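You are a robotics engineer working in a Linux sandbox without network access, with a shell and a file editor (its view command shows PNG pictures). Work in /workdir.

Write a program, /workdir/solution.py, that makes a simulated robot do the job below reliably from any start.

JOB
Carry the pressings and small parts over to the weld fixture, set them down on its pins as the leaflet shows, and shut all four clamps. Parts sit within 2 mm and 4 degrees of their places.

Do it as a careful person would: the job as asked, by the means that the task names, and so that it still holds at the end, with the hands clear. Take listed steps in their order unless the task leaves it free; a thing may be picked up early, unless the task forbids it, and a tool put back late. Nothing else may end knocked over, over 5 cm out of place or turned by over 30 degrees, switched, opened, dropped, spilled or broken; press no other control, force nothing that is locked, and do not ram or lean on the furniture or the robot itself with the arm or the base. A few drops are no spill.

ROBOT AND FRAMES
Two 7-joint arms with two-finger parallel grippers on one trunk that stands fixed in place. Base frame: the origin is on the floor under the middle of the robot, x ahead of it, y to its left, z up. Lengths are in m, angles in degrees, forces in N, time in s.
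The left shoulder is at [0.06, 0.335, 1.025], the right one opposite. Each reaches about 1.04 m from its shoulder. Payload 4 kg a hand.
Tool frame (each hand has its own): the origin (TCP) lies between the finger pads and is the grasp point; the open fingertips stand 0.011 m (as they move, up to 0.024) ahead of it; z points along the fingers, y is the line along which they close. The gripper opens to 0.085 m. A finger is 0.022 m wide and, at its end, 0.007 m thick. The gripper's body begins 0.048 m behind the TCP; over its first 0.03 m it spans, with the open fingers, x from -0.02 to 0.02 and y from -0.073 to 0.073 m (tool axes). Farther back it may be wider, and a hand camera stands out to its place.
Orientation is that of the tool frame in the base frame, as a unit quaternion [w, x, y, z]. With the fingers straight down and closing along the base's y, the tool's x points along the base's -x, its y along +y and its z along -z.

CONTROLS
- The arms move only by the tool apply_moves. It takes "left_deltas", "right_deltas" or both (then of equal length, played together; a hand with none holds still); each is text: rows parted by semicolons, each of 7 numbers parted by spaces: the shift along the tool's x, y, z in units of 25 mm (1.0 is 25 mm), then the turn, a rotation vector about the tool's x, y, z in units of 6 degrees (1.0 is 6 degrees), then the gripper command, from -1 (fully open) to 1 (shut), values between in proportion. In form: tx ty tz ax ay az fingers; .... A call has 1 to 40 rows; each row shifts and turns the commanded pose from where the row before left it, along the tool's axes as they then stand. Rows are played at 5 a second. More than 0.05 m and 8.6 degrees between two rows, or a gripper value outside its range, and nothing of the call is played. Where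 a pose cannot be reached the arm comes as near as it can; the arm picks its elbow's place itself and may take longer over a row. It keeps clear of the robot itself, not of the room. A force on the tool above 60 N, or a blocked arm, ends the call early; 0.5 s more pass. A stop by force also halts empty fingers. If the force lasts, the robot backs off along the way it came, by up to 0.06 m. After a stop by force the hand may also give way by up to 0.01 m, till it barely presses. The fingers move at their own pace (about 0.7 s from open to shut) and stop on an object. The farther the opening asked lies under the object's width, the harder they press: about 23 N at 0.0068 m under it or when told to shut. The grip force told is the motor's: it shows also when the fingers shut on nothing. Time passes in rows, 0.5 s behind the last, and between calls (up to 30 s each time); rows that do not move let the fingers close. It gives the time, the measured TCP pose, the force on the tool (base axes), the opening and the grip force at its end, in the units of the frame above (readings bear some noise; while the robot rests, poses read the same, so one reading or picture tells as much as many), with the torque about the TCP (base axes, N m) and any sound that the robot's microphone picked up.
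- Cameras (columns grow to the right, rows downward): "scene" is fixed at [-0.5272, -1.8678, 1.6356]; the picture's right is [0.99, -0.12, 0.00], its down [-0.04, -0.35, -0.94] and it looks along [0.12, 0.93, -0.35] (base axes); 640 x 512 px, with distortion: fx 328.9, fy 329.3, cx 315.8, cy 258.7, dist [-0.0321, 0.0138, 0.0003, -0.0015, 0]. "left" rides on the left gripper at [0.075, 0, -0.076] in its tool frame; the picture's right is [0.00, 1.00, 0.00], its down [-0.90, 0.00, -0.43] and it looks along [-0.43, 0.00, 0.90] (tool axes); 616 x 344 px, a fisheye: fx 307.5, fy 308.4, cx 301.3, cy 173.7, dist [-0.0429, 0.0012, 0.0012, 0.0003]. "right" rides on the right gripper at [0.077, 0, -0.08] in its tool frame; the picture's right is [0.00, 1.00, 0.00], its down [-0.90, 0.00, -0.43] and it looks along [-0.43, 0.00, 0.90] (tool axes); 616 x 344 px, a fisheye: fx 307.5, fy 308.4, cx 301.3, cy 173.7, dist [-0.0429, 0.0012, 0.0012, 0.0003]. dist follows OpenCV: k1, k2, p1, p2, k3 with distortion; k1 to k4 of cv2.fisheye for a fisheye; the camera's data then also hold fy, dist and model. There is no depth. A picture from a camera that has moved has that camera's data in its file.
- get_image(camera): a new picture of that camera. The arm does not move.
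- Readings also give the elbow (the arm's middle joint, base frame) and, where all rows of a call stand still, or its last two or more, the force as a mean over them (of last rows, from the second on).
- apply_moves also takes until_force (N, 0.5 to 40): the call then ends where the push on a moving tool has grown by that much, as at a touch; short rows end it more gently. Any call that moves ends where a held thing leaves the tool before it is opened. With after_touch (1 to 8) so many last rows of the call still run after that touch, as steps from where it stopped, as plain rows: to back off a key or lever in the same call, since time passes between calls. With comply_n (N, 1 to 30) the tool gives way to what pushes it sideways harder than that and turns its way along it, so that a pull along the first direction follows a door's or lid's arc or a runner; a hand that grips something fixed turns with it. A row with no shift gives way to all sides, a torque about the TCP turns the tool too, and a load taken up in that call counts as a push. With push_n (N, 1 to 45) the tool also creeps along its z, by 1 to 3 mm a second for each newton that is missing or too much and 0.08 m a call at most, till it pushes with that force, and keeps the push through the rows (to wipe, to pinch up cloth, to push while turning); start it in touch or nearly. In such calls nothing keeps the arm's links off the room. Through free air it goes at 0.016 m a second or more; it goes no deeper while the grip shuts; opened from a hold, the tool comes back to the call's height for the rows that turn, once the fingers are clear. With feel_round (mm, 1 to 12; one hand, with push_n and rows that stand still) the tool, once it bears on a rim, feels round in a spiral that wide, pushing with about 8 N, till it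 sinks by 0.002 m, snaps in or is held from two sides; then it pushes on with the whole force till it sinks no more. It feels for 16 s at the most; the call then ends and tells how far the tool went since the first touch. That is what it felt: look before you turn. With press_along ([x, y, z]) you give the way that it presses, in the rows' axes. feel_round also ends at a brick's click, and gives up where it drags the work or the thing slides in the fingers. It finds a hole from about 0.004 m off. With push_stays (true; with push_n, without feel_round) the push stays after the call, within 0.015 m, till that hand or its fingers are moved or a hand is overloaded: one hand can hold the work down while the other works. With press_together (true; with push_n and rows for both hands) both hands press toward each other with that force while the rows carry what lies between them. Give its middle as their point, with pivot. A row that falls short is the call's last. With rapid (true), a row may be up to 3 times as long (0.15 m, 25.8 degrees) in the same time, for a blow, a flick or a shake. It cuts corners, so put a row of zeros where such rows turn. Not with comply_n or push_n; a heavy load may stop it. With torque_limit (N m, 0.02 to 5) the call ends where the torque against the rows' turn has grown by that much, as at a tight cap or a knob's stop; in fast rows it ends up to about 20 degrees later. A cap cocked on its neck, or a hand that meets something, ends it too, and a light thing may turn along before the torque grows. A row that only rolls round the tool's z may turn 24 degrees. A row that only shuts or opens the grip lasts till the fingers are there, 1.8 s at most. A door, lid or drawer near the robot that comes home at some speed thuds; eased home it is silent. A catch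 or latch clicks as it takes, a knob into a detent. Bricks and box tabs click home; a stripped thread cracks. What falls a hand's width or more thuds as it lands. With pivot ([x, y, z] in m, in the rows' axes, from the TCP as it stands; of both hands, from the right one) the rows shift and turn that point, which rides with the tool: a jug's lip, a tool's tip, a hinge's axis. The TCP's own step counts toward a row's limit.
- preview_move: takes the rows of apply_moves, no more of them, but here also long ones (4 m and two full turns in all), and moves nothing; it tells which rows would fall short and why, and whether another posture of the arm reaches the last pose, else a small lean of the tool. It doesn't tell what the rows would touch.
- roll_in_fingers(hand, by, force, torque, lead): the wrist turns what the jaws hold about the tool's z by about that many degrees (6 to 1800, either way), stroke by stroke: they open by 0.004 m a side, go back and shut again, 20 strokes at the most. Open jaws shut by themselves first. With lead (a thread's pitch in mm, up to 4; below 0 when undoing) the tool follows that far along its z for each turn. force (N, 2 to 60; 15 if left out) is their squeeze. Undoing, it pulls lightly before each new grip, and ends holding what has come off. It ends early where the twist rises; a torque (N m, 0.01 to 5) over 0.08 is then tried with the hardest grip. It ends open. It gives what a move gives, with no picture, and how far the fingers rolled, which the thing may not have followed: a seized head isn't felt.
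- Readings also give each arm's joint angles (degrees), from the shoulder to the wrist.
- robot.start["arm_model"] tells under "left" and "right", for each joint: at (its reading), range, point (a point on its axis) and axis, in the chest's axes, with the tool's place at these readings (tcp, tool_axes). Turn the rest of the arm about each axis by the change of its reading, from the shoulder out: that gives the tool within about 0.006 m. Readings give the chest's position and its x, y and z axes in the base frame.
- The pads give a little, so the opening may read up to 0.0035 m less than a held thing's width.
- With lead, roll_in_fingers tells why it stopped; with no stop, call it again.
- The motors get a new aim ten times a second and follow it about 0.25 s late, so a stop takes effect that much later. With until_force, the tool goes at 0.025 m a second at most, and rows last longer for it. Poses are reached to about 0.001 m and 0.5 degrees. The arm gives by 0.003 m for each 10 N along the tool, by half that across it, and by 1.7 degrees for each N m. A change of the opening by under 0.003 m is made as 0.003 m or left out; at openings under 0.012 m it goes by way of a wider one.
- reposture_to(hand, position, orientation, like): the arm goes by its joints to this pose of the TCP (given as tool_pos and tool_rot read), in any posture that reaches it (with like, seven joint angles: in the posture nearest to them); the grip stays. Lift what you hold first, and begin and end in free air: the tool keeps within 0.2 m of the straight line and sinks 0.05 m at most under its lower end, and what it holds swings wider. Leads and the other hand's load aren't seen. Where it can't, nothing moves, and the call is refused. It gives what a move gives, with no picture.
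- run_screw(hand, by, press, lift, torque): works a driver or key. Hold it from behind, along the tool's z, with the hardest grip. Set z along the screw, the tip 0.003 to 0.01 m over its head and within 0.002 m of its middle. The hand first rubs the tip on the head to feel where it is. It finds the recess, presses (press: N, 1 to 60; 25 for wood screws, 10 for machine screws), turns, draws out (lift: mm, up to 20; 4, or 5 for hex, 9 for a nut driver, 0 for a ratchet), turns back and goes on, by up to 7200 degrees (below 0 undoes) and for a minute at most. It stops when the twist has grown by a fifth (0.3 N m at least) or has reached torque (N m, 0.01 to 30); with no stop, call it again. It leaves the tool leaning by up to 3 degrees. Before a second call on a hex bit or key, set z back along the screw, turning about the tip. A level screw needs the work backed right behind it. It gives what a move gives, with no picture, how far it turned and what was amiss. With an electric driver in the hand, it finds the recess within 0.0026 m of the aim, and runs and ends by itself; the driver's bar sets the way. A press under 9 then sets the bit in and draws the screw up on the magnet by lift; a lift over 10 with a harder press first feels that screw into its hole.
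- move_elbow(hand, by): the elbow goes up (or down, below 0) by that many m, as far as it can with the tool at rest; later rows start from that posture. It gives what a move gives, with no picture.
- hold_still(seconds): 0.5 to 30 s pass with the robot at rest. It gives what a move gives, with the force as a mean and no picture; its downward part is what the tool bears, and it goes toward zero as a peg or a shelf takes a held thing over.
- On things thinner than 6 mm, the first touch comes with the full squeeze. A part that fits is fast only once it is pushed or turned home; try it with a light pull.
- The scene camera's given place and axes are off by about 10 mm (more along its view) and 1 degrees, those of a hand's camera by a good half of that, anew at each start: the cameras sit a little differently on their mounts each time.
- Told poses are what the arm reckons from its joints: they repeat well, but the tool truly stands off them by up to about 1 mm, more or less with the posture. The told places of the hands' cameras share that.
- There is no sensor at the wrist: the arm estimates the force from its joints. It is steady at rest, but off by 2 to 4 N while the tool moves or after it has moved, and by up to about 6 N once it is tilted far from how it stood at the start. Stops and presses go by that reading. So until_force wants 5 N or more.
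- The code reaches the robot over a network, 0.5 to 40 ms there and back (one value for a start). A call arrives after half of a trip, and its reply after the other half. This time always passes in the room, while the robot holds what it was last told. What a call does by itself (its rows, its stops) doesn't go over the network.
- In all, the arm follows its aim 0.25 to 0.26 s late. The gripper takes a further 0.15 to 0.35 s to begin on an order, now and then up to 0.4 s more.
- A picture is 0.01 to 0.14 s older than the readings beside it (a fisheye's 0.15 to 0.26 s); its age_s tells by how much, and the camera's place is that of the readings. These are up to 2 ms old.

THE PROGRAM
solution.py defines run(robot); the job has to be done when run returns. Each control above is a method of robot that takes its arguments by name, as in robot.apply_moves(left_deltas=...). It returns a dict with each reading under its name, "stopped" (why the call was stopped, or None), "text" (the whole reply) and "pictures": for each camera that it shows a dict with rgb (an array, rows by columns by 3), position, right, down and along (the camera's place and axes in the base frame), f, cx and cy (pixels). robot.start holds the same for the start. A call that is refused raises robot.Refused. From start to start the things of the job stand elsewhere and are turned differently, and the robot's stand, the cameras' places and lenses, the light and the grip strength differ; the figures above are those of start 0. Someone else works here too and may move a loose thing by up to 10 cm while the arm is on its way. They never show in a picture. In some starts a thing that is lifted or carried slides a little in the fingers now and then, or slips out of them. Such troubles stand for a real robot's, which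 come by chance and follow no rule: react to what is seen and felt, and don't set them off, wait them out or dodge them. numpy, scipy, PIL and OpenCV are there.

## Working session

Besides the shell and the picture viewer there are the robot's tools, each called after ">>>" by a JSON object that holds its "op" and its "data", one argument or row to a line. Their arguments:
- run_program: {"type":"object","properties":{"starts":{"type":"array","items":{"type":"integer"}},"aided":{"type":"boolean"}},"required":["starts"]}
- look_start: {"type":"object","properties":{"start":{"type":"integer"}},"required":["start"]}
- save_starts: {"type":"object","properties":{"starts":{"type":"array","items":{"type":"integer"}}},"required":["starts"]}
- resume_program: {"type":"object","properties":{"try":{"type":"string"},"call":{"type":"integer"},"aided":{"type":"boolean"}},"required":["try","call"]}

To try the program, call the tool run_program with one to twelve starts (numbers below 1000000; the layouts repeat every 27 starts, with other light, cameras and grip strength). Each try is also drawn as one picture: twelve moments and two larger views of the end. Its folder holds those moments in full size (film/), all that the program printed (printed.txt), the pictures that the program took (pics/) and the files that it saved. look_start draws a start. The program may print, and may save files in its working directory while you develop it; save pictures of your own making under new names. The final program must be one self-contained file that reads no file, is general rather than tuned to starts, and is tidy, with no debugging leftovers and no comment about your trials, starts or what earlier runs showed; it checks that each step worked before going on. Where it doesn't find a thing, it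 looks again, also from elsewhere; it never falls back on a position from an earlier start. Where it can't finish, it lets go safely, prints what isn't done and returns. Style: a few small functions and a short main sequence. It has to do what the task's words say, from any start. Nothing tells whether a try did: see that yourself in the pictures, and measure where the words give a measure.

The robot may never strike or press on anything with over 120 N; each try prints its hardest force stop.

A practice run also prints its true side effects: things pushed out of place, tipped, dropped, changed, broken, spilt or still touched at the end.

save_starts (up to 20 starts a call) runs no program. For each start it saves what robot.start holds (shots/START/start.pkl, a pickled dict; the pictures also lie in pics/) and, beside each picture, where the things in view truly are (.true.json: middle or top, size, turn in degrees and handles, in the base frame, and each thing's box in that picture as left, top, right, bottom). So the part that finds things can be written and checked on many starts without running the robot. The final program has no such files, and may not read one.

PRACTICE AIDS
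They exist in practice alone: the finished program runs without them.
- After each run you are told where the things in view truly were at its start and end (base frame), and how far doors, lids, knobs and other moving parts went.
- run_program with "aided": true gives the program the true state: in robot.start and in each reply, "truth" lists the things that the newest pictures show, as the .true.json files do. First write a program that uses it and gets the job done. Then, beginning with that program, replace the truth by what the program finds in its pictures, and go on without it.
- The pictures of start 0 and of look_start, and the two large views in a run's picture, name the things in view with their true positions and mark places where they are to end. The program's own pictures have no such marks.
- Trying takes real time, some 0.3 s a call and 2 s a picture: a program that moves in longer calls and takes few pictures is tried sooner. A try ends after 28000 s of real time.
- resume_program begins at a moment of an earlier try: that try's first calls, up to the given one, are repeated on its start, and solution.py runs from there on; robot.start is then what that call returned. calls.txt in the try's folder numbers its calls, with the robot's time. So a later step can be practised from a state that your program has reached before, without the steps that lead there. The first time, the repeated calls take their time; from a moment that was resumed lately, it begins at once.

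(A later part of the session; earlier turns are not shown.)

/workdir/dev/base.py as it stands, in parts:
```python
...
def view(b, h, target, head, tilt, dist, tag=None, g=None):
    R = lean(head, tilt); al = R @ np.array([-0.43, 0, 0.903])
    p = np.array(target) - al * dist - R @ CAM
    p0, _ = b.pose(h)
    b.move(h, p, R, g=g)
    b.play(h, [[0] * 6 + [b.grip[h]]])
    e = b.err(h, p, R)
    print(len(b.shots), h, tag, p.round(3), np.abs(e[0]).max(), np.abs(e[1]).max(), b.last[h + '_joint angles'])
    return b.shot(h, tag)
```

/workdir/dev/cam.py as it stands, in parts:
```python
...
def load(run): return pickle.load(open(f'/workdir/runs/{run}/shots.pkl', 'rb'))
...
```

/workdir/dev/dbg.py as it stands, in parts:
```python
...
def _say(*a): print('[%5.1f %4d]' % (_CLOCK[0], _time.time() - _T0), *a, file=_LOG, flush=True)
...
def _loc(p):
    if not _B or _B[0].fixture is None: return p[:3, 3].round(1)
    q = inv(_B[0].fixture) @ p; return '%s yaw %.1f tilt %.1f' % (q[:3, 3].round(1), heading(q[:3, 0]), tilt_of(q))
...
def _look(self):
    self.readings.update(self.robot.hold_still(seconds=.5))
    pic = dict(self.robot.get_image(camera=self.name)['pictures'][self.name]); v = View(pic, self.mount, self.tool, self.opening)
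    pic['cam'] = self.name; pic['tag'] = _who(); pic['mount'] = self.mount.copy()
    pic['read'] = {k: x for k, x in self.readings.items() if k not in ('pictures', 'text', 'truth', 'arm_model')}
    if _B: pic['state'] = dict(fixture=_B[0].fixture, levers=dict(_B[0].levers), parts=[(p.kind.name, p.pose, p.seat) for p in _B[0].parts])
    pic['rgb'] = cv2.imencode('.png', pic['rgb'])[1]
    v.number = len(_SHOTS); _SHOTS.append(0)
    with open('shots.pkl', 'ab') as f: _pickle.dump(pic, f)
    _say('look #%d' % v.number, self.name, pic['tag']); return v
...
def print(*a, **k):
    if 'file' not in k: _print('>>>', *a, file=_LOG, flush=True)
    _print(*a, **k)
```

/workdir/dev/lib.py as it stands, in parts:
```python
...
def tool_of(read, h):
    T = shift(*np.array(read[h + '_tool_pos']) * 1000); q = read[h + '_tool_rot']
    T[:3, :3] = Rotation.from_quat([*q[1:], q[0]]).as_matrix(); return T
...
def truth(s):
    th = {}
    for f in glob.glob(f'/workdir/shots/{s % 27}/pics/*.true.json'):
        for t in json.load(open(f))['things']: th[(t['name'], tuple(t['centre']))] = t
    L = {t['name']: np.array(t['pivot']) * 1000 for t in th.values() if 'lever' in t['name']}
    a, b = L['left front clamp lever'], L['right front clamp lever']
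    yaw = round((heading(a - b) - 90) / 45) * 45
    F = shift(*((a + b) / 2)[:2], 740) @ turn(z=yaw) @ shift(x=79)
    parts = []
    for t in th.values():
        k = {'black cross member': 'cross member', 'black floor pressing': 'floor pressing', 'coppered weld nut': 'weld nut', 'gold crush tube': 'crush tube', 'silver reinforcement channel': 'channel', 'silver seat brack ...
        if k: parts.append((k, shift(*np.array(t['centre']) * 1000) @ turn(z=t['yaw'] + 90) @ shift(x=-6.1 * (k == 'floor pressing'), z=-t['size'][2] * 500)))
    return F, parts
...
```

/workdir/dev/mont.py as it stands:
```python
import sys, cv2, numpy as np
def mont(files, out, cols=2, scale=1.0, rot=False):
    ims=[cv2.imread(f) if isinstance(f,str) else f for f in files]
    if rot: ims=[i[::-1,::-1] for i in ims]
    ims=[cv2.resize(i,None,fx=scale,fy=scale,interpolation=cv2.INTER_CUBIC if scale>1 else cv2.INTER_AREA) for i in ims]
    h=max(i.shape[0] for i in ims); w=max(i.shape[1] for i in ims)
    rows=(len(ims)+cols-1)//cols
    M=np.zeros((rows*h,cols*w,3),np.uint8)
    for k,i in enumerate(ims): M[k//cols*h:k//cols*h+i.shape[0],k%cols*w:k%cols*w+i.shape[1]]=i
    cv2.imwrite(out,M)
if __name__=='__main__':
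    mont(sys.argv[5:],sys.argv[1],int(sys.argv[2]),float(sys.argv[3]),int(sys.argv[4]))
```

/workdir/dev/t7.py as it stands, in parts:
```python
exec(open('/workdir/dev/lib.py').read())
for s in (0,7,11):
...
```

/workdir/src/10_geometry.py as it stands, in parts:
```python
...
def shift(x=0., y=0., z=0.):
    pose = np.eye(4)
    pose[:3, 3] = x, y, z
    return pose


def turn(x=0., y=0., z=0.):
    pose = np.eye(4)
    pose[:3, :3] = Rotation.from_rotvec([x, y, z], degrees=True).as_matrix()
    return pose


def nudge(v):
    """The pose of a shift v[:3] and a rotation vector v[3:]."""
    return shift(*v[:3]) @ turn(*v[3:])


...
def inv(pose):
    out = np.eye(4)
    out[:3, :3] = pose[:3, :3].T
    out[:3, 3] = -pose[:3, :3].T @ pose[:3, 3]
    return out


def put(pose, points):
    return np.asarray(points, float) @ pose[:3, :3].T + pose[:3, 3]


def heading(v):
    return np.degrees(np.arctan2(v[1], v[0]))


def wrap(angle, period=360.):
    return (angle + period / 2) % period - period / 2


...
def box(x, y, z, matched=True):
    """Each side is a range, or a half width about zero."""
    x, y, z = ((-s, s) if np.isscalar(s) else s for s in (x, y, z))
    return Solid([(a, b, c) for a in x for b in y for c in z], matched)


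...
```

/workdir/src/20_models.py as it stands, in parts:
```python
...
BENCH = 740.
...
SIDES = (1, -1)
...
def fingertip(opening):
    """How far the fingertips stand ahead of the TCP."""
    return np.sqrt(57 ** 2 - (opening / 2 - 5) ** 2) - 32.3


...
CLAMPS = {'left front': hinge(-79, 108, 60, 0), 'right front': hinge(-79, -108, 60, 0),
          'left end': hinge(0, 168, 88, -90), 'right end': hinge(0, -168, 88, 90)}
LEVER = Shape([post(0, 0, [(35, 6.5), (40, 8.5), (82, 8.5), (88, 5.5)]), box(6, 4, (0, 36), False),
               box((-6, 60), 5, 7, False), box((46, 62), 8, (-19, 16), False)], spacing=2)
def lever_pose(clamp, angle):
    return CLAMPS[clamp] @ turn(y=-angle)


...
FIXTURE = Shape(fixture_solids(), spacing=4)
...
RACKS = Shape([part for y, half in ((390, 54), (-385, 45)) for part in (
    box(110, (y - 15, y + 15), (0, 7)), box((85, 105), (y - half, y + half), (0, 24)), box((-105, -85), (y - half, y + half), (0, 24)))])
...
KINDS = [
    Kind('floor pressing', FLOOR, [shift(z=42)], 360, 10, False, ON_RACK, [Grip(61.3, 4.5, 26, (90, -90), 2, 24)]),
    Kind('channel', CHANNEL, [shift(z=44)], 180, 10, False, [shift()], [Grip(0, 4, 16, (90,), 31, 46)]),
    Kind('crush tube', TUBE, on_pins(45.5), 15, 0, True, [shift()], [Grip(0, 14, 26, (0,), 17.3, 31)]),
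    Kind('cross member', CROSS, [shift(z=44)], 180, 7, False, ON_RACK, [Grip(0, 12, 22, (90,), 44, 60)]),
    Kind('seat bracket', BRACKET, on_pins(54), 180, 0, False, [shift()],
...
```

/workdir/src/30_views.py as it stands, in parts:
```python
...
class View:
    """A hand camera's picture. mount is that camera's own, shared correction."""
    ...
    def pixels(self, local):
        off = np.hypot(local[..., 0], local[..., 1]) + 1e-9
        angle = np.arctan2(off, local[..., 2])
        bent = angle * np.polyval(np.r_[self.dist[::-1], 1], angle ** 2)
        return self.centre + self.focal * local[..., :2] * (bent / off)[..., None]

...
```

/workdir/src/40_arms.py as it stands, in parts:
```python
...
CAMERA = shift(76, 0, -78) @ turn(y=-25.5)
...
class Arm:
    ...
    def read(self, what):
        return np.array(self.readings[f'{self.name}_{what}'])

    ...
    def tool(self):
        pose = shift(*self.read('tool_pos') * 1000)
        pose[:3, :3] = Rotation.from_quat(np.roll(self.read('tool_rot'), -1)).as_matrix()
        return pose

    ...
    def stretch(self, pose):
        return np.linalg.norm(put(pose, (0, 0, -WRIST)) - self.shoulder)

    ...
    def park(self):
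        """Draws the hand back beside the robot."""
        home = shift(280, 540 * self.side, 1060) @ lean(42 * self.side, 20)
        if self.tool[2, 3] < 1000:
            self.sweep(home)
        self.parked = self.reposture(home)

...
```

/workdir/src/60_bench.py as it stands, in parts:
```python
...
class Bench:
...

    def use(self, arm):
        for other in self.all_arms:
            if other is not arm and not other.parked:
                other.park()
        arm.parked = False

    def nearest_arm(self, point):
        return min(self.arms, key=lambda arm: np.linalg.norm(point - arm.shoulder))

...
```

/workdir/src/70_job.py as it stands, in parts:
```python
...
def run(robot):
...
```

```bash
cd /workdir && python3 - <<'EOF'
s=open('src/60_bench.py').read()
s=s.replace('''    def use(self, arm):
        for other in self.all_arms:
            if other is not arm and not other.parked:
                other.park()
        arm.parked = False
''','''    def use(self, arm):
        """Parks all arms but one, or all for None."""
        for other in self.all_arms:
            if other is arm:
                other.parked = False
            elif not other.parked:
                other.park()
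''')
open('src/60_bench.py','w').write(s)
EOF
cat > dev/mock.py <<'EOF'
"""A crude kinematic stand-in for the robot, with a ray-cast picture: for testing the program's logic offline.
usage: mock.py start [fault ...]"""
import sys, os, pickle, glob, json
os.makedirs(f'/workdir/runs/mock{sys.argv[1]}', exist_ok=True); os.chdir(f'/workdir/runs/mock{sys.argv[1]}')
exec(open('/workdir/dev/lib.py').read()); exec(open('/workdir/dev/dbg.py').read())
S = int(sys.argv[1]); FAULTS = [f.split(':') for f in sys.argv[2:]]
start = pickle.load(open(f'/workdir/shots/{S}/start.pkl', 'rb')); F, TP = truth(S); K = {k.name: k for k in KINDS}
PIC = start['pictures']['left']; rng = np.random.default_rng(S)
u = np.stack(np.meshgrid(np.arange(616), np.arange(344)), -1); fl = (u - (PIC['cx'], PIC['cy'])) / (PIC['f'], PIC['fy']); be = an = np.linalg.norm(fl, axis=-1, keepdims=True) + 1e-9
for _ in range(6): an = be / np.polyval(np.r_[PIC['dist'][::-1], 1], an ** 2)
RAYS = np.concatenate([np.sin(an) * fl / be, np.cos(an)], -1).astype(np.float32)
COL = {'floor pressing': (60, 60, 62), 'cross member': (75, 75, 80), 'channel': (225, 225, 230), 'seat bracket': (225, 225, 230), 'crush tube': (200, 165, 70), 'weld nut': (200, 110, 60)}
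class Refused(Exception): pass
class Mock:
    Refused = Refused
    def __init__(s):
        s.tool = {h: tool_of(start, h) for h in ('left', 'right')}; s.w = {'left': 85., 'right': 85.}; s.clock = 0
        s.parts = [[K[k], P.copy(), None] for k, P in TP]; s.lev = dict.fromkeys(CLAMPS, 95.); s.holdlev = None; s.count = {}
        s.mount = {h: rng.normal(size=6) * [4, 4, 8, .4, .4, .4] for h in s.w}; s.start = s.readings()
    def readings(s):
        r = dict(clock=s.clock, stopped=None, text='')
        for h, T in s.tool.items():
            r.update({h + '_tool_pos': list(T[:3, 3] / 1000), h + '_tool_rot': list(np.roll(Rotation.from_matrix(T[:3, :3]).as_quat(), 1)), h + '_width': s.w[h] / 1000, h + '_contact_force': [0, 0, 0], h + '_joint angles': [0] * 7, h + '_elbow': [0, 0, 1.3]})
        return r
    def settle(s, p):
        kind, P = p[0], p[1]; L = inv(F) @ P
        for seat in kind.seats:
            if np.linalg.norm((L - seat)[:2, 3]) < 4 and L[2, 2] > .9: p[1] = F @ seat @ turn(z=heading(L[:3, 0])); return
        up = max((np.array(a, float) for a in [(0, 0, 1), (0, 0, -1), (1, 0, 0), (-1, 0, 0), (0, 1, 0), (0, -1, 0)]), key=lambda a: P[2, :3] @ a)
        if kind.name == 'crush tube' and abs(up[2]) < .5: up = P[2, :3] * (1, 1, 0); up /= np.linalg.norm(up)
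        w = P[:3, :3] @ up; ax = np.cross(w, (0, 0, 1)); c = put(P, kind.shape.corners.mean(0))
        P = shift(*c) @ turn(*np.degrees(ax * np.arcsin(min(1, np.linalg.norm(ax))) / (np.linalg.norm(ax) + 1e-9))) @ shift(*-c) @ P
        l = put(inv(F), c); z = 24 if len(kind.lies) > 3 and 320 < abs(l[1]) < 450 and abs(l[0]) < 90 else 0
        if -101 < l[0] < 91 and abs(l[1]) < 189: z = 44 if -50 < l[0] < 60 and abs(l[1]) < 140 and any(q[0].name == 'floor pressing' and q is not p and np.linalg.norm((q[1] - F)[:2, 3]) < 5 for q in s.parts) else 16
        p[1] = shift(z=BENCH + z - put(P, kind.shape.corners)[:, 2].min()) @ P
    def faults(s, h):
        for f in list(FAULTS):
            for p in s.parts:
                if f[1] not in p[0].name or f not in FAULTS: continue
                l = put(inv(F), p[1][:3, 3]); v = np.array([float(x) for x in f[2].split(',')] + [0] * 6)[:6]
                if f[0] == 'move' and p[2] is None and l[2] < 35 and np.linalg.norm(s.tool[h][:3, 3] - p[1][:3, 3]) < float(f[3]) and s.w[h] < 80:
                    p[1] = shift(*F[:3, :3] @ v[:3]) @ p[1] @ turn(*v[3:]); s.settle(p); FAULTS.remove(f); _say('FAULT', f)
                if f[0] in ('drop', 'slide') and p[2] is not None and (l[2] > 90 if f[3] == 'lift' else np.hypot(l[0], l[1]) < float(f[3])):
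                    c = p[0].shape.corners.mean(0); p[1] = shift(*F[:3, :3] @ v[:3]) @ p[1] @ shift(*c) @ turn(*v[3:]) @ shift(*-c); FAULTS.remove(f); _say('FAULT', f)
                    if f[0] == 'drop': p[2] = None; s.settle(p)
                    else: p[2] = (h, inv(s.tool[h]) @ p[1], p[2][2])
    def step(s, h, T, asked):
        s.tool[h] = T; s.clock += .2; held = [p for p in s.parts if p[2] and p[2][0] == h]
        for p in held:
            p[1] = T @ p[2][1]
            if asked > p[2][2] + 1: p[2] = None; s.settle(p)
        tip = put(T, (0, 0, 12))
        if s.holdlev and asked < 17: l = put(inv(F @ CLAMPS[s.holdlev]), tip); s.lev[s.holdlev] = np.clip(np.degrees(np.arctan2(-l[0], l[2])), 0, 95); s.w[h] = 17; return
        s.holdlev = None
        if not any(p[2] and p[2][0] == h for p in s.parts) and asked < s.w[h] - .5:
            for p in s.parts:
                q = put(inv(T) @ p[1], p[0].shape.skin); q = q[(abs(q[:, 0]) < 11) & (q[:, 2] < 23) & (q[:, 2] > -15) & (abs(q[:, 1]) < s.w[h] / 2)]
                if len(q) and np.ptp(q[:, 1]) > asked: p[2] = (h, shift(y=-(q[:, 1].max() + q[:, 1].min()) / 2) @ inv(T) @ p[1], np.ptp(q[:, 1]))
            for c, a in s.lev.items():
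                if asked < 17 and np.linalg.norm(put(F @ lever_pose(c, a), (0, 0, 70)) - tip) < 12: s.holdlev = c
        s.w[h] = max([asked] + [p[2][2] for p in s.parts if p[2] and p[2][0] == h]); s.faults(h)
    def apply_moves(s, left_deltas=None, right_deltas=None, **o):
        h = 'left' if left_deltas else 'right'; rows = np.array([r.split() for r in (left_deltas or right_deltas).split(';')], float); assert len(rows) <= 40
        for r in rows:
            assert np.linalg.norm(r[:3]) <= 2 and np.linalg.norm(r[3:6]) * 6 <= 8.6 and abs(r[6]) <= 1, r
            T = s.tool[h] @ nudge(r[:6] * (25, 25, 25, 6, 6, 6))
            if not 255 < Arm(None, h, {}).stretch(T) < 735: _say('MOCK out of reach'); break
            s.step(h, T, (1 - r[6]) * 42.5)
        return s.readings()
    def reposture_to(s, hand, position, orientation, like):
        s.step(hand, tool_of({hand + '_tool_pos': position, hand + '_tool_rot': orientation}, hand), s.w[hand]); s.clock += 3; return s.readings()
    def hold_still(s, seconds): s.clock += seconds; return s.readings()
    def get_image(s, camera):
        told = s.tool[camera] @ CAMERA @ turn(z=90); cam = told @ nudge(s.mount[camera]); eye = cam[:3, 3]
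        R = RAYS @ cam[:3, :3].T.astype(np.float32); D = np.where(R[..., 2] < -.01, (BENCH - eye[2]) / np.minimum(R[..., 2], -.01), 1e4); im = np.full((344, 616, 3), 150.)
        v = View.__new__(View); v.focal, v.centre, v.dist = np.array([PIC['f'], PIC['fy']]), np.array([PIC['cx'], PIC['cy']]), np.array(PIC['dist'])
        items = [(x, F, (205, 200, 210) if k == 0 else (170, 80, 40) if 1 <= (k - 1) % 14 + 1 <= 3 and k < 29 else (110, 110, 105), None) for k, x in enumerate(FIXTURE.solids)] + [(x, F, (90, 110, 110), None) for x in RACKS.solids]
        items += [(x, F @ lever_pose(c, a), (200, 35, 30) if k == 0 else (190, 190, 190), None) for c, a in s.lev.items() for k, x in enumerate(LEVER.solids)]
        items += [(x, p[1], COL[p[0].name], p[0]) for p in s.parts for x in p[0].shape.solids]
        half, tip = s.w[camera] / 2, fingertip(s.w[camera]); items += [(box(11, (g * half, g * (half + 7)), (tip - 38, tip)), s.tool[camera], (30, 30, 30), None) for g in SIDES]
        for x, P, col, kind in items:
            loc = put(inv(cam) @ P, np.vstack([x.points] + [x.edges[:, 0] * t + x.edges[:, 1] * (1 - t) for t in (.25, .5, .75)])); px = v.pixels(loc)
            a, b = np.clip(px.min(0) - 4, 0, (616, 344)).astype(int), np.clip(px.max(0) + 5, 0, (616, 344)).astype(int)
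            if (b <= a).any() or (loc[:, 2] < -30).all(): continue
            w = slice(a[1], b[1]), slice(a[0], b[0]); r = R[w] @ P[:3, :3]; e = put(inv(P), eye); den = r @ x.planes[:, :3].T; t = -(x.planes[:, :3] @ e + x.planes[:, 3]) / np.where(abs(den) < 1e-9, 1e-9, den)
            ent = np.where(den < 0, t, -1e9); k = ent.argmax(-1); t0 = ent.max(-1); hit = (t0 < np.where(den >= 0, t, 1e9).min(-1)) & (t0 > 0) & (t0 < D[w])
            n = x.planes[:, :3] @ P[:3, :3].T; c = (.6 + .4 * n @ (.3, .2, .93))[k][..., None] * np.array(col)
            if kind:
                q = e + r * t0[..., None]
                for y, rad in {'floor pressing': [(70, 4.7), (-70, 4.7), (0, 8.7)], 'channel': [(70, 4.9), (-70, 4.9)], 'cross member': [(70, 4.8), (-70, 4.8), (25, 7.8), (-25, 7.8)]}.get(kind.name, [(0, 5.2)]): c[np.hypot(q[..., 0], q[..., 1] - y) < rad] = 15
            D[w][hit] = t0[hit]; im[w][hit] = c[hit]
        rgb = np.clip(cv2.GaussianBlur(im, (0, 0), .7) + rng.normal(size=im.shape) * 1.5, 0, 255).astype(np.uint8)
        return {'pictures': {camera: dict(PIC, rgb=rgb, position=list(told[:3, 3] / 1000), right=list(told[:3, 0]), down=list(told[:3, 1]), along=list(told[:3, 2]))}}
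m = Mock(); run(m)
bad = [(p[0].name, _loc(p[1])) for p in m.parts if not any(np.linalg.norm((inv(F) @ p[1] - x)[:3, 3]) < 2 and abs(wrap(heading((inv(F) @ p[1])[:3, 0]), p[0].period)) < max(4, 8 * (p[0].period == 15)) for x in p[0].seats)]
print('MOCK', S, 'clock %.0f' % m.clock, 'bad', bad, 'levers', np.round(list(m.lev.values())), 'unused faults', FAULTS)
EOF
time python3 dev/mock.py 2; grep -v "^.\{13\}  " runs/mock2/trace.txt | grep -v look | tail -40
```

```text
   in hand at seat (2.2466231638562504, -0.8530580715947735, 1.8348405812339874)
   seated (0.7011157257858426, 2.573717868778431, 2.7189291710108656) 0.16942436049334808
   in hand at seat (0.08835256819016052, 0.12030305788891837, 0.17219564583357175)
   seated (0.169175628185104, -0.22082853715835427, 0.20656094395709151) 0.9979689080074375
   in hand at seat (0.16479848481299403, 0.926182759442554, 0.20105924722362326)
   seated (0.022114247003545612, -0.8499722753634842, 0.5778748451529864) 0.9465725822663292
   in hand at seat (0.04536155241463315, 1.7405226717240794, 0.5512985918217533)
   seated (0.07580733661216875, -1.5412244846011163, 0.6255132062481019) 0.9491147006326959
   in hand at seat (0.07968382846185788, -0.08230489164031951, 0.10751821723000522)
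   seated (0.11732516336220686, -0.12167152877736953, 0.042500405543751174) 0.7331141908379031
   in hand at seat (0.002201449197916958, 9.142326207354472, 0.014418368159600726)
   seated (0.058543687554970227, 0.03371981598252205, 0.7918845214505705) 0.9874853100071693
   in hand at seat (0.015698403831092476, 0.00833870103758727, 0.4551824899349024)
   seated (0.49599306737731413, 1.1613051579549847, 0.4213486138735322) 0.8521627536470863
   in hand at seat (0.15122775794473758, -0.20276113890236047, 0.4078749345078683)
   seated (0.20398383457331018, 0.7461784826197118, 0.060651175496527654) 0.8352788154028927
   in hand at seat (0.09474318088943784, -0.23678509294370542, 0.11283916954588295)
   seated (0.25136408921719394, 0.7616911508554267, 0.17371371575609065) 0.8382090121720965
   lever before 95.34927068915582
   lever after -0.006907623433127264
   lever before 96.06315860445048
   lever after 0.014962816752688195
   lever before 95.1482988586865
   lever after 0.04041840730515289
   lever before 96.15225845830422
   lever after 0.03681719651187037
MOCK 2 clock 362 bad [('floor pressing', '[-2.5 -3.  16. ] yaw 0.2 tilt 0.0')] levers [0. 0. 0. 0.] unused faults []
[ 47.4   17] found seat bracket [ -96.6 -253.     0. ] yaw 80.0 tilt 0.0 0.77
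[ 47.4   17] found seat bracket [ 97.8 502.2   0. ] yaw 164.9 tilt 0.0 0.77
[ 47.4   17] found weld nut [-174.8 -192.     0. ] yaw 14.9 tilt 0.0 0.67
[ 47.4   17] found weld nut [-191.5  385.7    0. ] yaw 15.6 tilt 0.0 0.67
[ 47.4   18] PLAN floor pressing [ -0.3 383.9  24. ] yaw 90.0 tilt 0.6 cost 8.2 left w 2 tilt 44 twist -12 -80 to [ 0.  0. 42.] yaw -0.0 tilt 2.0 out [0. 0. 0.] [0. 0. 0.]
>>>    in hand at seat (2.2466231638562504, -0.8530580715947735, 1.8348405812339874)
>>>    seated (0.7011157257858426, 2.573717868778431, 2.7189291710108656) 0.16942436049334808
[ 68.0   19] PLAN channel [-173.5 -334.     0. ] yaw -0.9 tilt 0.0 cost 5.3 left w 31 tilt 36 twist -45 -76 to [ 0.  0. 44.] yaw 180.0 tilt 0.0 out [0. 0. 0.] [0. 0. 0.]
>>>    in hand at seat (0.08835256819016052, 0.12030305788891837, 0.17219564583357175)
>>>    seated (0.169175628185104, -0.22082853715835427, 0.20656094395709151) 0.9979689080074375
[ 88.1   20] PLAN crush tube [-115.3  299.9    0. ] yaw -1.8 tilt 0.0 cost 1.3 left w 17.3 tilt 20 twist 5 28 to [-0.  70.  45.5] yaw -0.0 tilt 0.0 out [0. 0. 0.] [0. 0. 0.]
>>>    in hand at seat (0.16479848481299403, 0.926182759442554, 0.20105924722362326)
>>>    seated (0.022114247003545612, -0.8499722753634842, 0.5778748451529864) 0.9465725822663292
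[107.6   21] PLAN crush tube [-168.3  250.9    0. ] yaw -0.0 tilt 0.0 cost 2.0 left w 17.3 tilt 28 twist -4 22 to [  0.  -70.   45.5] yaw -15.0 tilt 0.0 out [0. 0. 0.] [0. 0. 0.]
>>>    in hand at seat (0.04536155241463315, 1.7405226717240794, 0.5512985918217533)
>>>    seated (0.07580733661216875, -1.5412244846011163, 0.6255132062481019) 0.9491147006326959
[126.7   23] PLAN cross member [   0.5 -384.9   24. ] yaw 90.1 tilt 0.1 cost 3.1 right w 44 tilt 20 twist 7 72 to [ 0. -0. 44.] yaw -0.0 tilt 0.0 out [0. 0. 0.] [0. 0. 0.]
>>>    in hand at seat (0.07968382846185788, -0.08230489164031951, 0.10751821723000522)
>>>    seated (0.11732516336220686, -0.12167152877736953, 0.042500405543751174) 0.7331141908379031
[156.0   24] PLAN seat bracket [ 97.8 502.2   0. ] yaw 164.9 tilt 0.0 cost 10.0 left w 40 tilt 20 twist -30 27 to [-0. 70. 63.] yaw -0.0 tilt 0.0 out [0. 0. 0.] [0. 0. 0.]
>>>    in hand at seat (0.002201449197916958, 9.142326207354472, 0.014418368159600726)
>>>    seated (0.058543687554970227, 0.03371981598252205, 0.7918845214505705) 0.9874853100071693
[186.1   26] PLAN seat bracket [ -96.6 -253.     0. ] yaw 80.0 tilt 0.0 cost 6.0 right w 48 tilt 10 twist -18 74 to [  0. -70.  54.] yaw -0.0 tilt 0.0 out [0. 0. 0.] [0. 0. 0.]
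>>>    in hand at seat (0.015698403831092476, 0.00833870103758727, 0.4551824899349024)
>>>    seated (0.49599306737731413, 1.1613051579549847, 0.4213486138735322) 0.8521627536470863
[214.6   27] PLAN weld nut [-191.5  385.7    0. ] yaw 15.6 tilt 0.0 cost 1.9 left w 18.5 tilt 20 twist 15 28 to [-0. 70. 76.] yaw -0.0 tilt 0.0 out [0. 0. 0.] [0. 0. 0.]
>>>    in hand at seat (0.15122775794473758, -0.20276113890236047, 0.4078749345078683)
>>>    seated (0.20398383457331018, 0.7461784826197118, 0.060651175496527654) 0.8352788154028927
[241.9   29] PLAN weld nut [-174.8 -192.     0. ] yaw 14.9 tilt 0.0 cost 1.7 left w 18.5 tilt 20 twist 4 -31 to [  0. -70.  76.] yaw -60.0 tilt 0.0 out [0. 0. 0.] [0. 0. 0.]
>>>    in hand at seat (0.09474318088943784, -0.23678509294370542, 0.11283916954588295)
>>>    seated (0.25136408921719394, 0.7616911508554267, 0.17371371575609065) 0.8382090121720965
>>>    lever before 95.34927068915582
>>>    lever after -0.006907623433127264
>>>    lever before 96.06315860445048
>>>    lever after 0.014962816752688195
>>>    lever before 95.1482988586865
>>>    lever after 0.04041840730515289
>>>    lever before 96.15225845830422
>>>    lever after 0.03681719651187037
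>>> MOCK 2 clock 362 bad [('floor pressing', '[-2.5 -3.  16. ] yaw 0.2 tilt 0.0')] levers [0. 0. 0. 0.] unused faults []
real	0m33.980s
user	0m35.173s
sys	0m0.467s
```

```bash
cd /workdir && ls && cat dev/mk.sh && wc -l src/*.py && cat src/10_geometry.py src/20_models.py
```

```text
__pycache__
dev
pics
runs
shots
solution.py
src
start0
#!/bin/bash
# mk.sh piece... : builds solution.py from src and the given dev pieces
cd /workdir; cat src/*.py "$@" > solution.py; python3 -m py_compile solution.py; date +%T
  148 src/10_geometry.py
  112 src/20_models.py
  201 src/30_views.py
  135 src/40_arms.py
  148 src/50_plans.py
  172 src/60_bench.py
  153 src/70_job.py
 1069 total
from collections import namedtuple
from functools import cached_property, lru_cache

import cv2
import numpy as np
from scipy.spatial import ConvexHull, cKDTree
from scipy.spatial.transform import Rotation


# ---------------------------------------------------------------- poses (4 x 4, mm and degrees)

def shift(x=0., y=0., z=0.):
    pose = np.eye(4)
    pose[:3, 3] = x, y, z
    return pose


def turn(x=0., y=0., z=0.):
    pose = np.eye(4)
    pose[:3, :3] = Rotation.from_rotvec([x, y, z], degrees=True).as_matrix()
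    return pose


def nudge(v):
    """The pose of a shift v[:3] and a rotation vector v[3:]."""
    return shift(*v[:3]) @ turn(*v[3:])


def between(a, b):
    """The nudge that leads from pose a to pose b, in a's axes."""
    d = inv(a) @ b
    return np.r_[d[:3, 3], Rotation.from_matrix(d[:3, :3]).as_rotvec(degrees=True)]


def inv(pose):
    out = np.eye(4)
    out[:3, :3] = pose[:3, :3].T
    out[:3, 3] = -pose[:3, :3].T @ pose[:3, 3]
    return out


def put(pose, points):
    return np.asarray(points, float) @ pose[:3, :3].T + pose[:3, 3]


def heading(v):
    return np.degrees(np.arctan2(v[1], v[0]))


def wrap(angle, period=360.):
    return (angle + period / 2) % period - period / 2


def tilt_of(pose):
    return np.degrees(np.arccos(np.clip(pose[2, 2], -1, 1)))


# ---------------------------------------------------------------- shapes

class Solid:
    """A convex body, with its faces as half spaces and its edges with their two normals."""

    def __init__(self, points, matched=True):
        self.points, self.matched = np.array(points, float), matched
        hull = ConvexHull(self.points)
        self.triangles, self.planes = hull.simplices, np.unique(hull.equations.round(6), axis=0)
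        self.edges = np.array([
            [*self.points[np.delete(hull.simplices[i], k)], hull.equations[i, :3], hull.equations[j, :3]]
            for i in range(len(hull.simplices)) for k, j in enumerate(hull.neighbors[i])
            if i < j and hull.equations[i, :3] @ hull.equations[j, :3] < 0.9999])

    def skin(self):
        """Points all over the surface, about 2 mm apart."""
        for corners in self.points[self.triangles]:
            a, b, c = corners[np.argsort(-np.linalg.norm(np.roll(corners, 1, 0) - np.roll(corners, 2, 0), axis=1))]
            u, v = np.meshgrid(*(np.linspace(0, 1, int(np.linalg.norm(d - a) / 2) + 2) for d in (b, c)))
            yield (a + u[..., None] * (b - a) + v[..., None] * (c - a))[u + v < 1.001]

    def hides(self, points, eye):
        depth = points @ self.planes[:, :3].T + self.planes[:, 3] + 0.3
        rate = (eye - points) @ self.planes[:, :3].T
        cross = -depth / np.where(np.abs(rate) < 1e-9, 1e-9, rate)
        enter = np.where(rate <= -1e-9, cross, 0).max(1)
        leave = np.where(rate > -1e-9, cross, 1).min(1)
        return np.maximum(enter, 0) < np.minimum(leave, 1)


def box(x, y, z, matched=True):
    """Each side is a range, or a half width about zero."""
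    x, y, z = ((-s, s) if np.isscalar(s) else s for s in (x, y, z))
    return Solid([(a, b, c) for a in x for b in y for c in z], matched)


def circle(x, y, z, radius, sides=20):
    a = np.arange(sides) * 2 * np.pi / sides
    return np.c_[x + radius * np.cos(a), y + radius * np.sin(a), np.full(sides, z)]


def post(x, y, levels, sides=20, matched=True):
    """An upright round body through (height, radius) levels."""
    return Solid(np.vstack([circle(x, y, z, r, sides) for z, r in levels]), matched)


def rim(points, up=1.):
    """The edges of a hole or a mark in a level face."""
    return np.array([[a, b, (0, 0, up), (0, 0, up / 2)] for a, b in zip(points, np.roll(points, 1, 0))])


class Shape:
    def __init__(self, solids, rims=(), spacing=3.):
        self.solids = solids
        edges = np.vstack([s.edges for s in solids if s.matched] + list(rims))
        length = np.linalg.norm(edges[:, 1] - edges[:, 0], axis=1)
        count = np.ceil(length / spacing).astype(int)
        along = np.concatenate([(np.arange(n) + .5) / n for n in count])[:, None]
        edges = np.repeat(edges, count, 0)
        points = edges[:, 0] + along * (edges[:, 1] - edges[:, 0])
        self.points, self.normals = points, edges[:, 2:]
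        self.tangents = (edges[:, 1] - edges[:, 0]) / np.repeat(length, count)[:, None]
        self.sharp = (edges[:, 2] * edges[:, 3]).sum(1) < 0.7
        self.corners = np.vstack([s.points for s in solids])
        self.middles = np.array([s.points.mean(0) for s in solids])
        self.radii = np.array([np.linalg.norm(s.points - s.points.mean(0), axis=1).max() for s in solids])

    @cached_property
    def skin(self):
        return np.vstack([points for solid in self.solids for points in solid.skin()])

    def hides(self, points, eye):
        hidden = np.zeros(len(points), bool)
        if len(points):
            middle = points.mean(0)
            sight, spread = eye - middle, np.linalg.norm(points - middle, axis=1).max()
            along = np.clip((self.middles - middle) @ sight / (sight @ sight), 0, 1)
            near = np.linalg.norm(self.middles - middle - along[:, None] * sight, axis=1) < self.radii + spread
            for k in np.flatnonzero(near):
                hidden |= self.solids[k].hides(points, eye)
        return hidden

    def holds(self, points):
        """Which points lie well inside."""
        return np.any([(points @ s.planes[:, :3].T + s.planes[:, 3]).max(1) < -1 for s in self.solids], 0)

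    def outline(self, eye):
        """Which edge points an eye sees, at a place in the shape's own frame."""
        facing = np.einsum('ijk,ik->ij', self.normals, eye - self.points) > 0
        index = np.flatnonzero(np.where(self.sharp, facing.any(1), facing[:, 0] != facing[:, 1]))
        return index[~self.hides(self.points[index], eye)]


# ---------------------------------------------------------------- the gripper, the fixture and the parts

BENCH = 740.
PIN_Y, PIN_TIP = 70., 100.
SIDES = (1, -1)
LEVER_OPEN = 95.


def fingertip(opening):
    """How far the fingertips stand ahead of the TCP."""
    return np.sqrt(57 ** 2 - (opening / 2 - 5) ** 2) - 32.3


@lru_cache(None)
def fingers(opening):
    half, tip = opening / 2, fingertip(opening)
    pads = [box(12.5, (s * (half - 1), s * (half + 10)), (tip - 40, tip + 1.5)) for s in SIDES]
    links = [box(21, (s * (half - 8), s * (half + 34)), (-60, tip - 33)) for s in SIDES]
    return pads + links


@lru_cache(None)
def hand_balls(opening):
    """The hand, its camera and the wrist as balls (x, y, z, radius) in the tool frame."""
    half, tip = opening / 2, fingertip(opening)
    finger = [(x, half + 3.5, tip - back, 3.5) for x in (-7.5, 0, 7.5) for back in (3, 9, 15, 22, 29)]
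    finger += [(0, half + 8.5, tip - back, 5) for back in (10, 18, 26)]
    link = np.linspace((1.25 * half + 12, tip - 47), (56 + .15 * half, -64 - .52 * half), 4)
    finger += [(x * s, y, z, r) for s in SIDES for x, y, z, r in (
        (5, half + 8, tip - 37, 9), (9, half / 2 + 8, tip - 56, 11), *((5, y, z, 11) for y, z in link))]
    finger += [(0, 20, -68, 21), (0, 34, -88, 21), (-44, 5, -96, 15), (-44, 5, -112, 15), (55, 28, -162, 22)]
    body = [(x, y, z, 14) for x, y, z in circle(0, 0, -113, 25, 10)] + [(80, 0, -100, 24), (52, 0, -114, 14), (55, 0, -162, 22)]
    body += [(0, 0, z, r) for z, r in ((-88, 23), (-138, 40), (-180, 46), (-220, 48), (-260, 50), (-305, 55))]
    return np.array(body + [(x, s * y, z, r) for x, y, z, r in finger for s in SIDES])


def hinge(x, y, z, facing):
    """A clamp's frame: its lever turns about y, and x points in over the work."""
    return shift(x, y, z) @ turn(z=facing)


CLAMPS = {'left front': hinge(-79, 108, 60, 0), 'right front': hinge(-79, -108, 60, 0),
          'left end': hinge(0, 168, 88, -90), 'right end': hinge(0, -168, 88, 90)}
LEVER = Shape([post(0, 0, [(35, 6.5), (40, 8.5), (82, 8.5), (88, 5.5)]), box(6, 4, (0, 36), False),
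               box((-6, 60), 5, 7, False), box((46, 62), 8, (-19, 16), False)], spacing=2)


def lever_pose(clamp, angle):
    return CLAMPS[clamp] @ turn(y=-angle)


def fixture_solids():
    solids = [box((-101, 91), 189, (0, 16))]
    for s in SIDES:
        solids += [box(45.7, (s * 100, s * 124), (16, 32.5)), box(14.7, (s * 154, s * 182.5), (16, 66)),
                   box((-93, -65.5), (s * 93.3, s * 122.8), (16, 38)),
                   post(0, s * PIN_Y, [(16, 15.9), (22, 15.9)]), post(0, s * PIN_Y, [(22, 10.9), (40.5, 10.9)]),
                   post(0, s * PIN_Y, [(40.5, 4.5), (84, 4.5), (PIN_TIP, 1.3)])]
        solids += [box((t * 21, t * 45), (s * 101.2, s * 122.9), (32.5, 40.5)) for t in SIDES]
        solids += [post(x, s * 172, [(16, 5.3), (20, 5.3)], 12) for x in (-85, 75)]
        for x, y in ((-61.6, s * 35), (69.4, s * 122)):
            solids += [post(x, y, [(16, 10.8), (19, 10.8)]), post(x, y, [(19, 8.9), (74, 8.9), (88, 4.6)])]
    return solids + [Solid(put(pose, box(13, 12, (-22, 9)).points), False) for pose in CLAMPS.values()]


def walls(foot, head, thickness, length):
    """A pair of sloping walls along y, each from an outer (x, z) at its foot to one at its head."""
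    return [Solid([(s * (x - d), y, z) for x, z in (foot, head) for d in (0, thickness) for y in (length, -length)])
            for s in SIDES]


def pin_holes(z, radius):
    return [rim(circle(0, s * PIN_Y, z, radius)) for s in SIDES]


FIXTURE = Shape(fixture_solids(), spacing=4)
FLOOR = Shape(
    [Solid([(5 + s * x, t * y, z) for x, y in ((55, 132), (52.7, 137.7), (47, 140))
            for s in SIDES for t in SIDES for z in (0, 2)]), box((60.3, 62.3), 106, (2, 26))],
    pin_holes(2, 4.7) + [rim(circle(0, 0, 2, 8.7)), rim(np.array([(43, 18, 2), (43, -18, 2), (54.6, -18, 2), (54.6, 18, 2)]))])
CHANNEL = Shape([box(12.8, 95, (0, 1.5))] + walls((14.3, 0), (15.6, 16), 1.5, 95), pin_holes(1.5, 4.9), 2.5)
TUBE = Shape([post(0, 0, [(0, 8.65), (26, 8.65)])], [rim(circle(0, 0, 26, 5.5))], 1.5)
CROSS = Shape(
    [Solid([(s * x, t * 130, z) for x, z in ((23.8, 2), (18.6, 30)) for s in SIDES for t in SIDES]), box(40, 130, (0, 2))],
    pin_holes(30, 4.8) + [rim(circle(0, s * 25, 30, 7.8)) for s in SIDES])
BRACKET = Shape([box(21.5, 20, (20, 22))] + walls((25.3, 0), (21.5, 20), 2, 20), [rim(circle(0, 0, 22, 5))], 1.5)
NUT = Shape([post(0, 0, [(0, 12.6), (3, 12.6)]), post(0, 0, [(3, 10.7), (13, 10.7)], 6)], [rim(circle(0, 0, 13, 5.4, 6))], 1.5)
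RACKS = Shape([part for y, half in ((390, 54), (-385, 45)) for part in (
    box(110, (y - 15, y + 15), (0, 7)), box((85, 105), (y - half, y + half), (0, 24)), box((-105, -85), (y - half, y + half), (0, 24)))])

# A grip pinches at x, from the height low up to top, the fingers tilted toward one of the bearings.
Grip = namedtuple('Grip', 'x low top bearings width wide')
# period: the turn after which a part looks the same. roll: how far it may lean as it goes down the pins.
Kind = namedtuple('Kind', 'name shape seats period roll warm lies grips')


def on_pins(z):
    return [shift(0, s * PIN_Y, z) for s in SIDES]


ON_RACK = [shift(z=24), shift(z=14) @ turn(x=10), shift(z=14) @ turn(x=-10), shift(),
           shift(z=13) @ turn(y=14), shift(z=13) @ turn(y=-14)]
KINDS = [
    Kind('floor pressing', FLOOR, [shift(z=42)], 360, 10, False, ON_RACK, [Grip(61.3, 4.5, 26, (90, -90), 2, 24)]),
    Kind('channel', CHANNEL, [shift(z=44)], 180, 10, False, [shift()], [Grip(0, 4, 16, (90,), 31, 46)]),
    Kind('crush tube', TUBE, on_pins(45.5), 15, 0, True, [shift()], [Grip(0, 14, 26, (0,), 17.3, 31)]),
    Kind('cross member', CROSS, [shift(z=44)], 180, 7, False, ON_RACK, [Grip(0, 12, 22, (90,), 44, 60)]),
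    Kind('seat bracket', BRACKET, on_pins(54), 180, 0, False, [shift()],
         [Grip(0, 7, 16, (90,), 48, 64), Grip(0, 14, 22, (0,), 40, 55)]),
    Kind('weld nut', NUT, on_pins(76), 60, 0, True, [shift()], [Grip(0, 4.5, 13, (0,), 18.5, 33)])]
```

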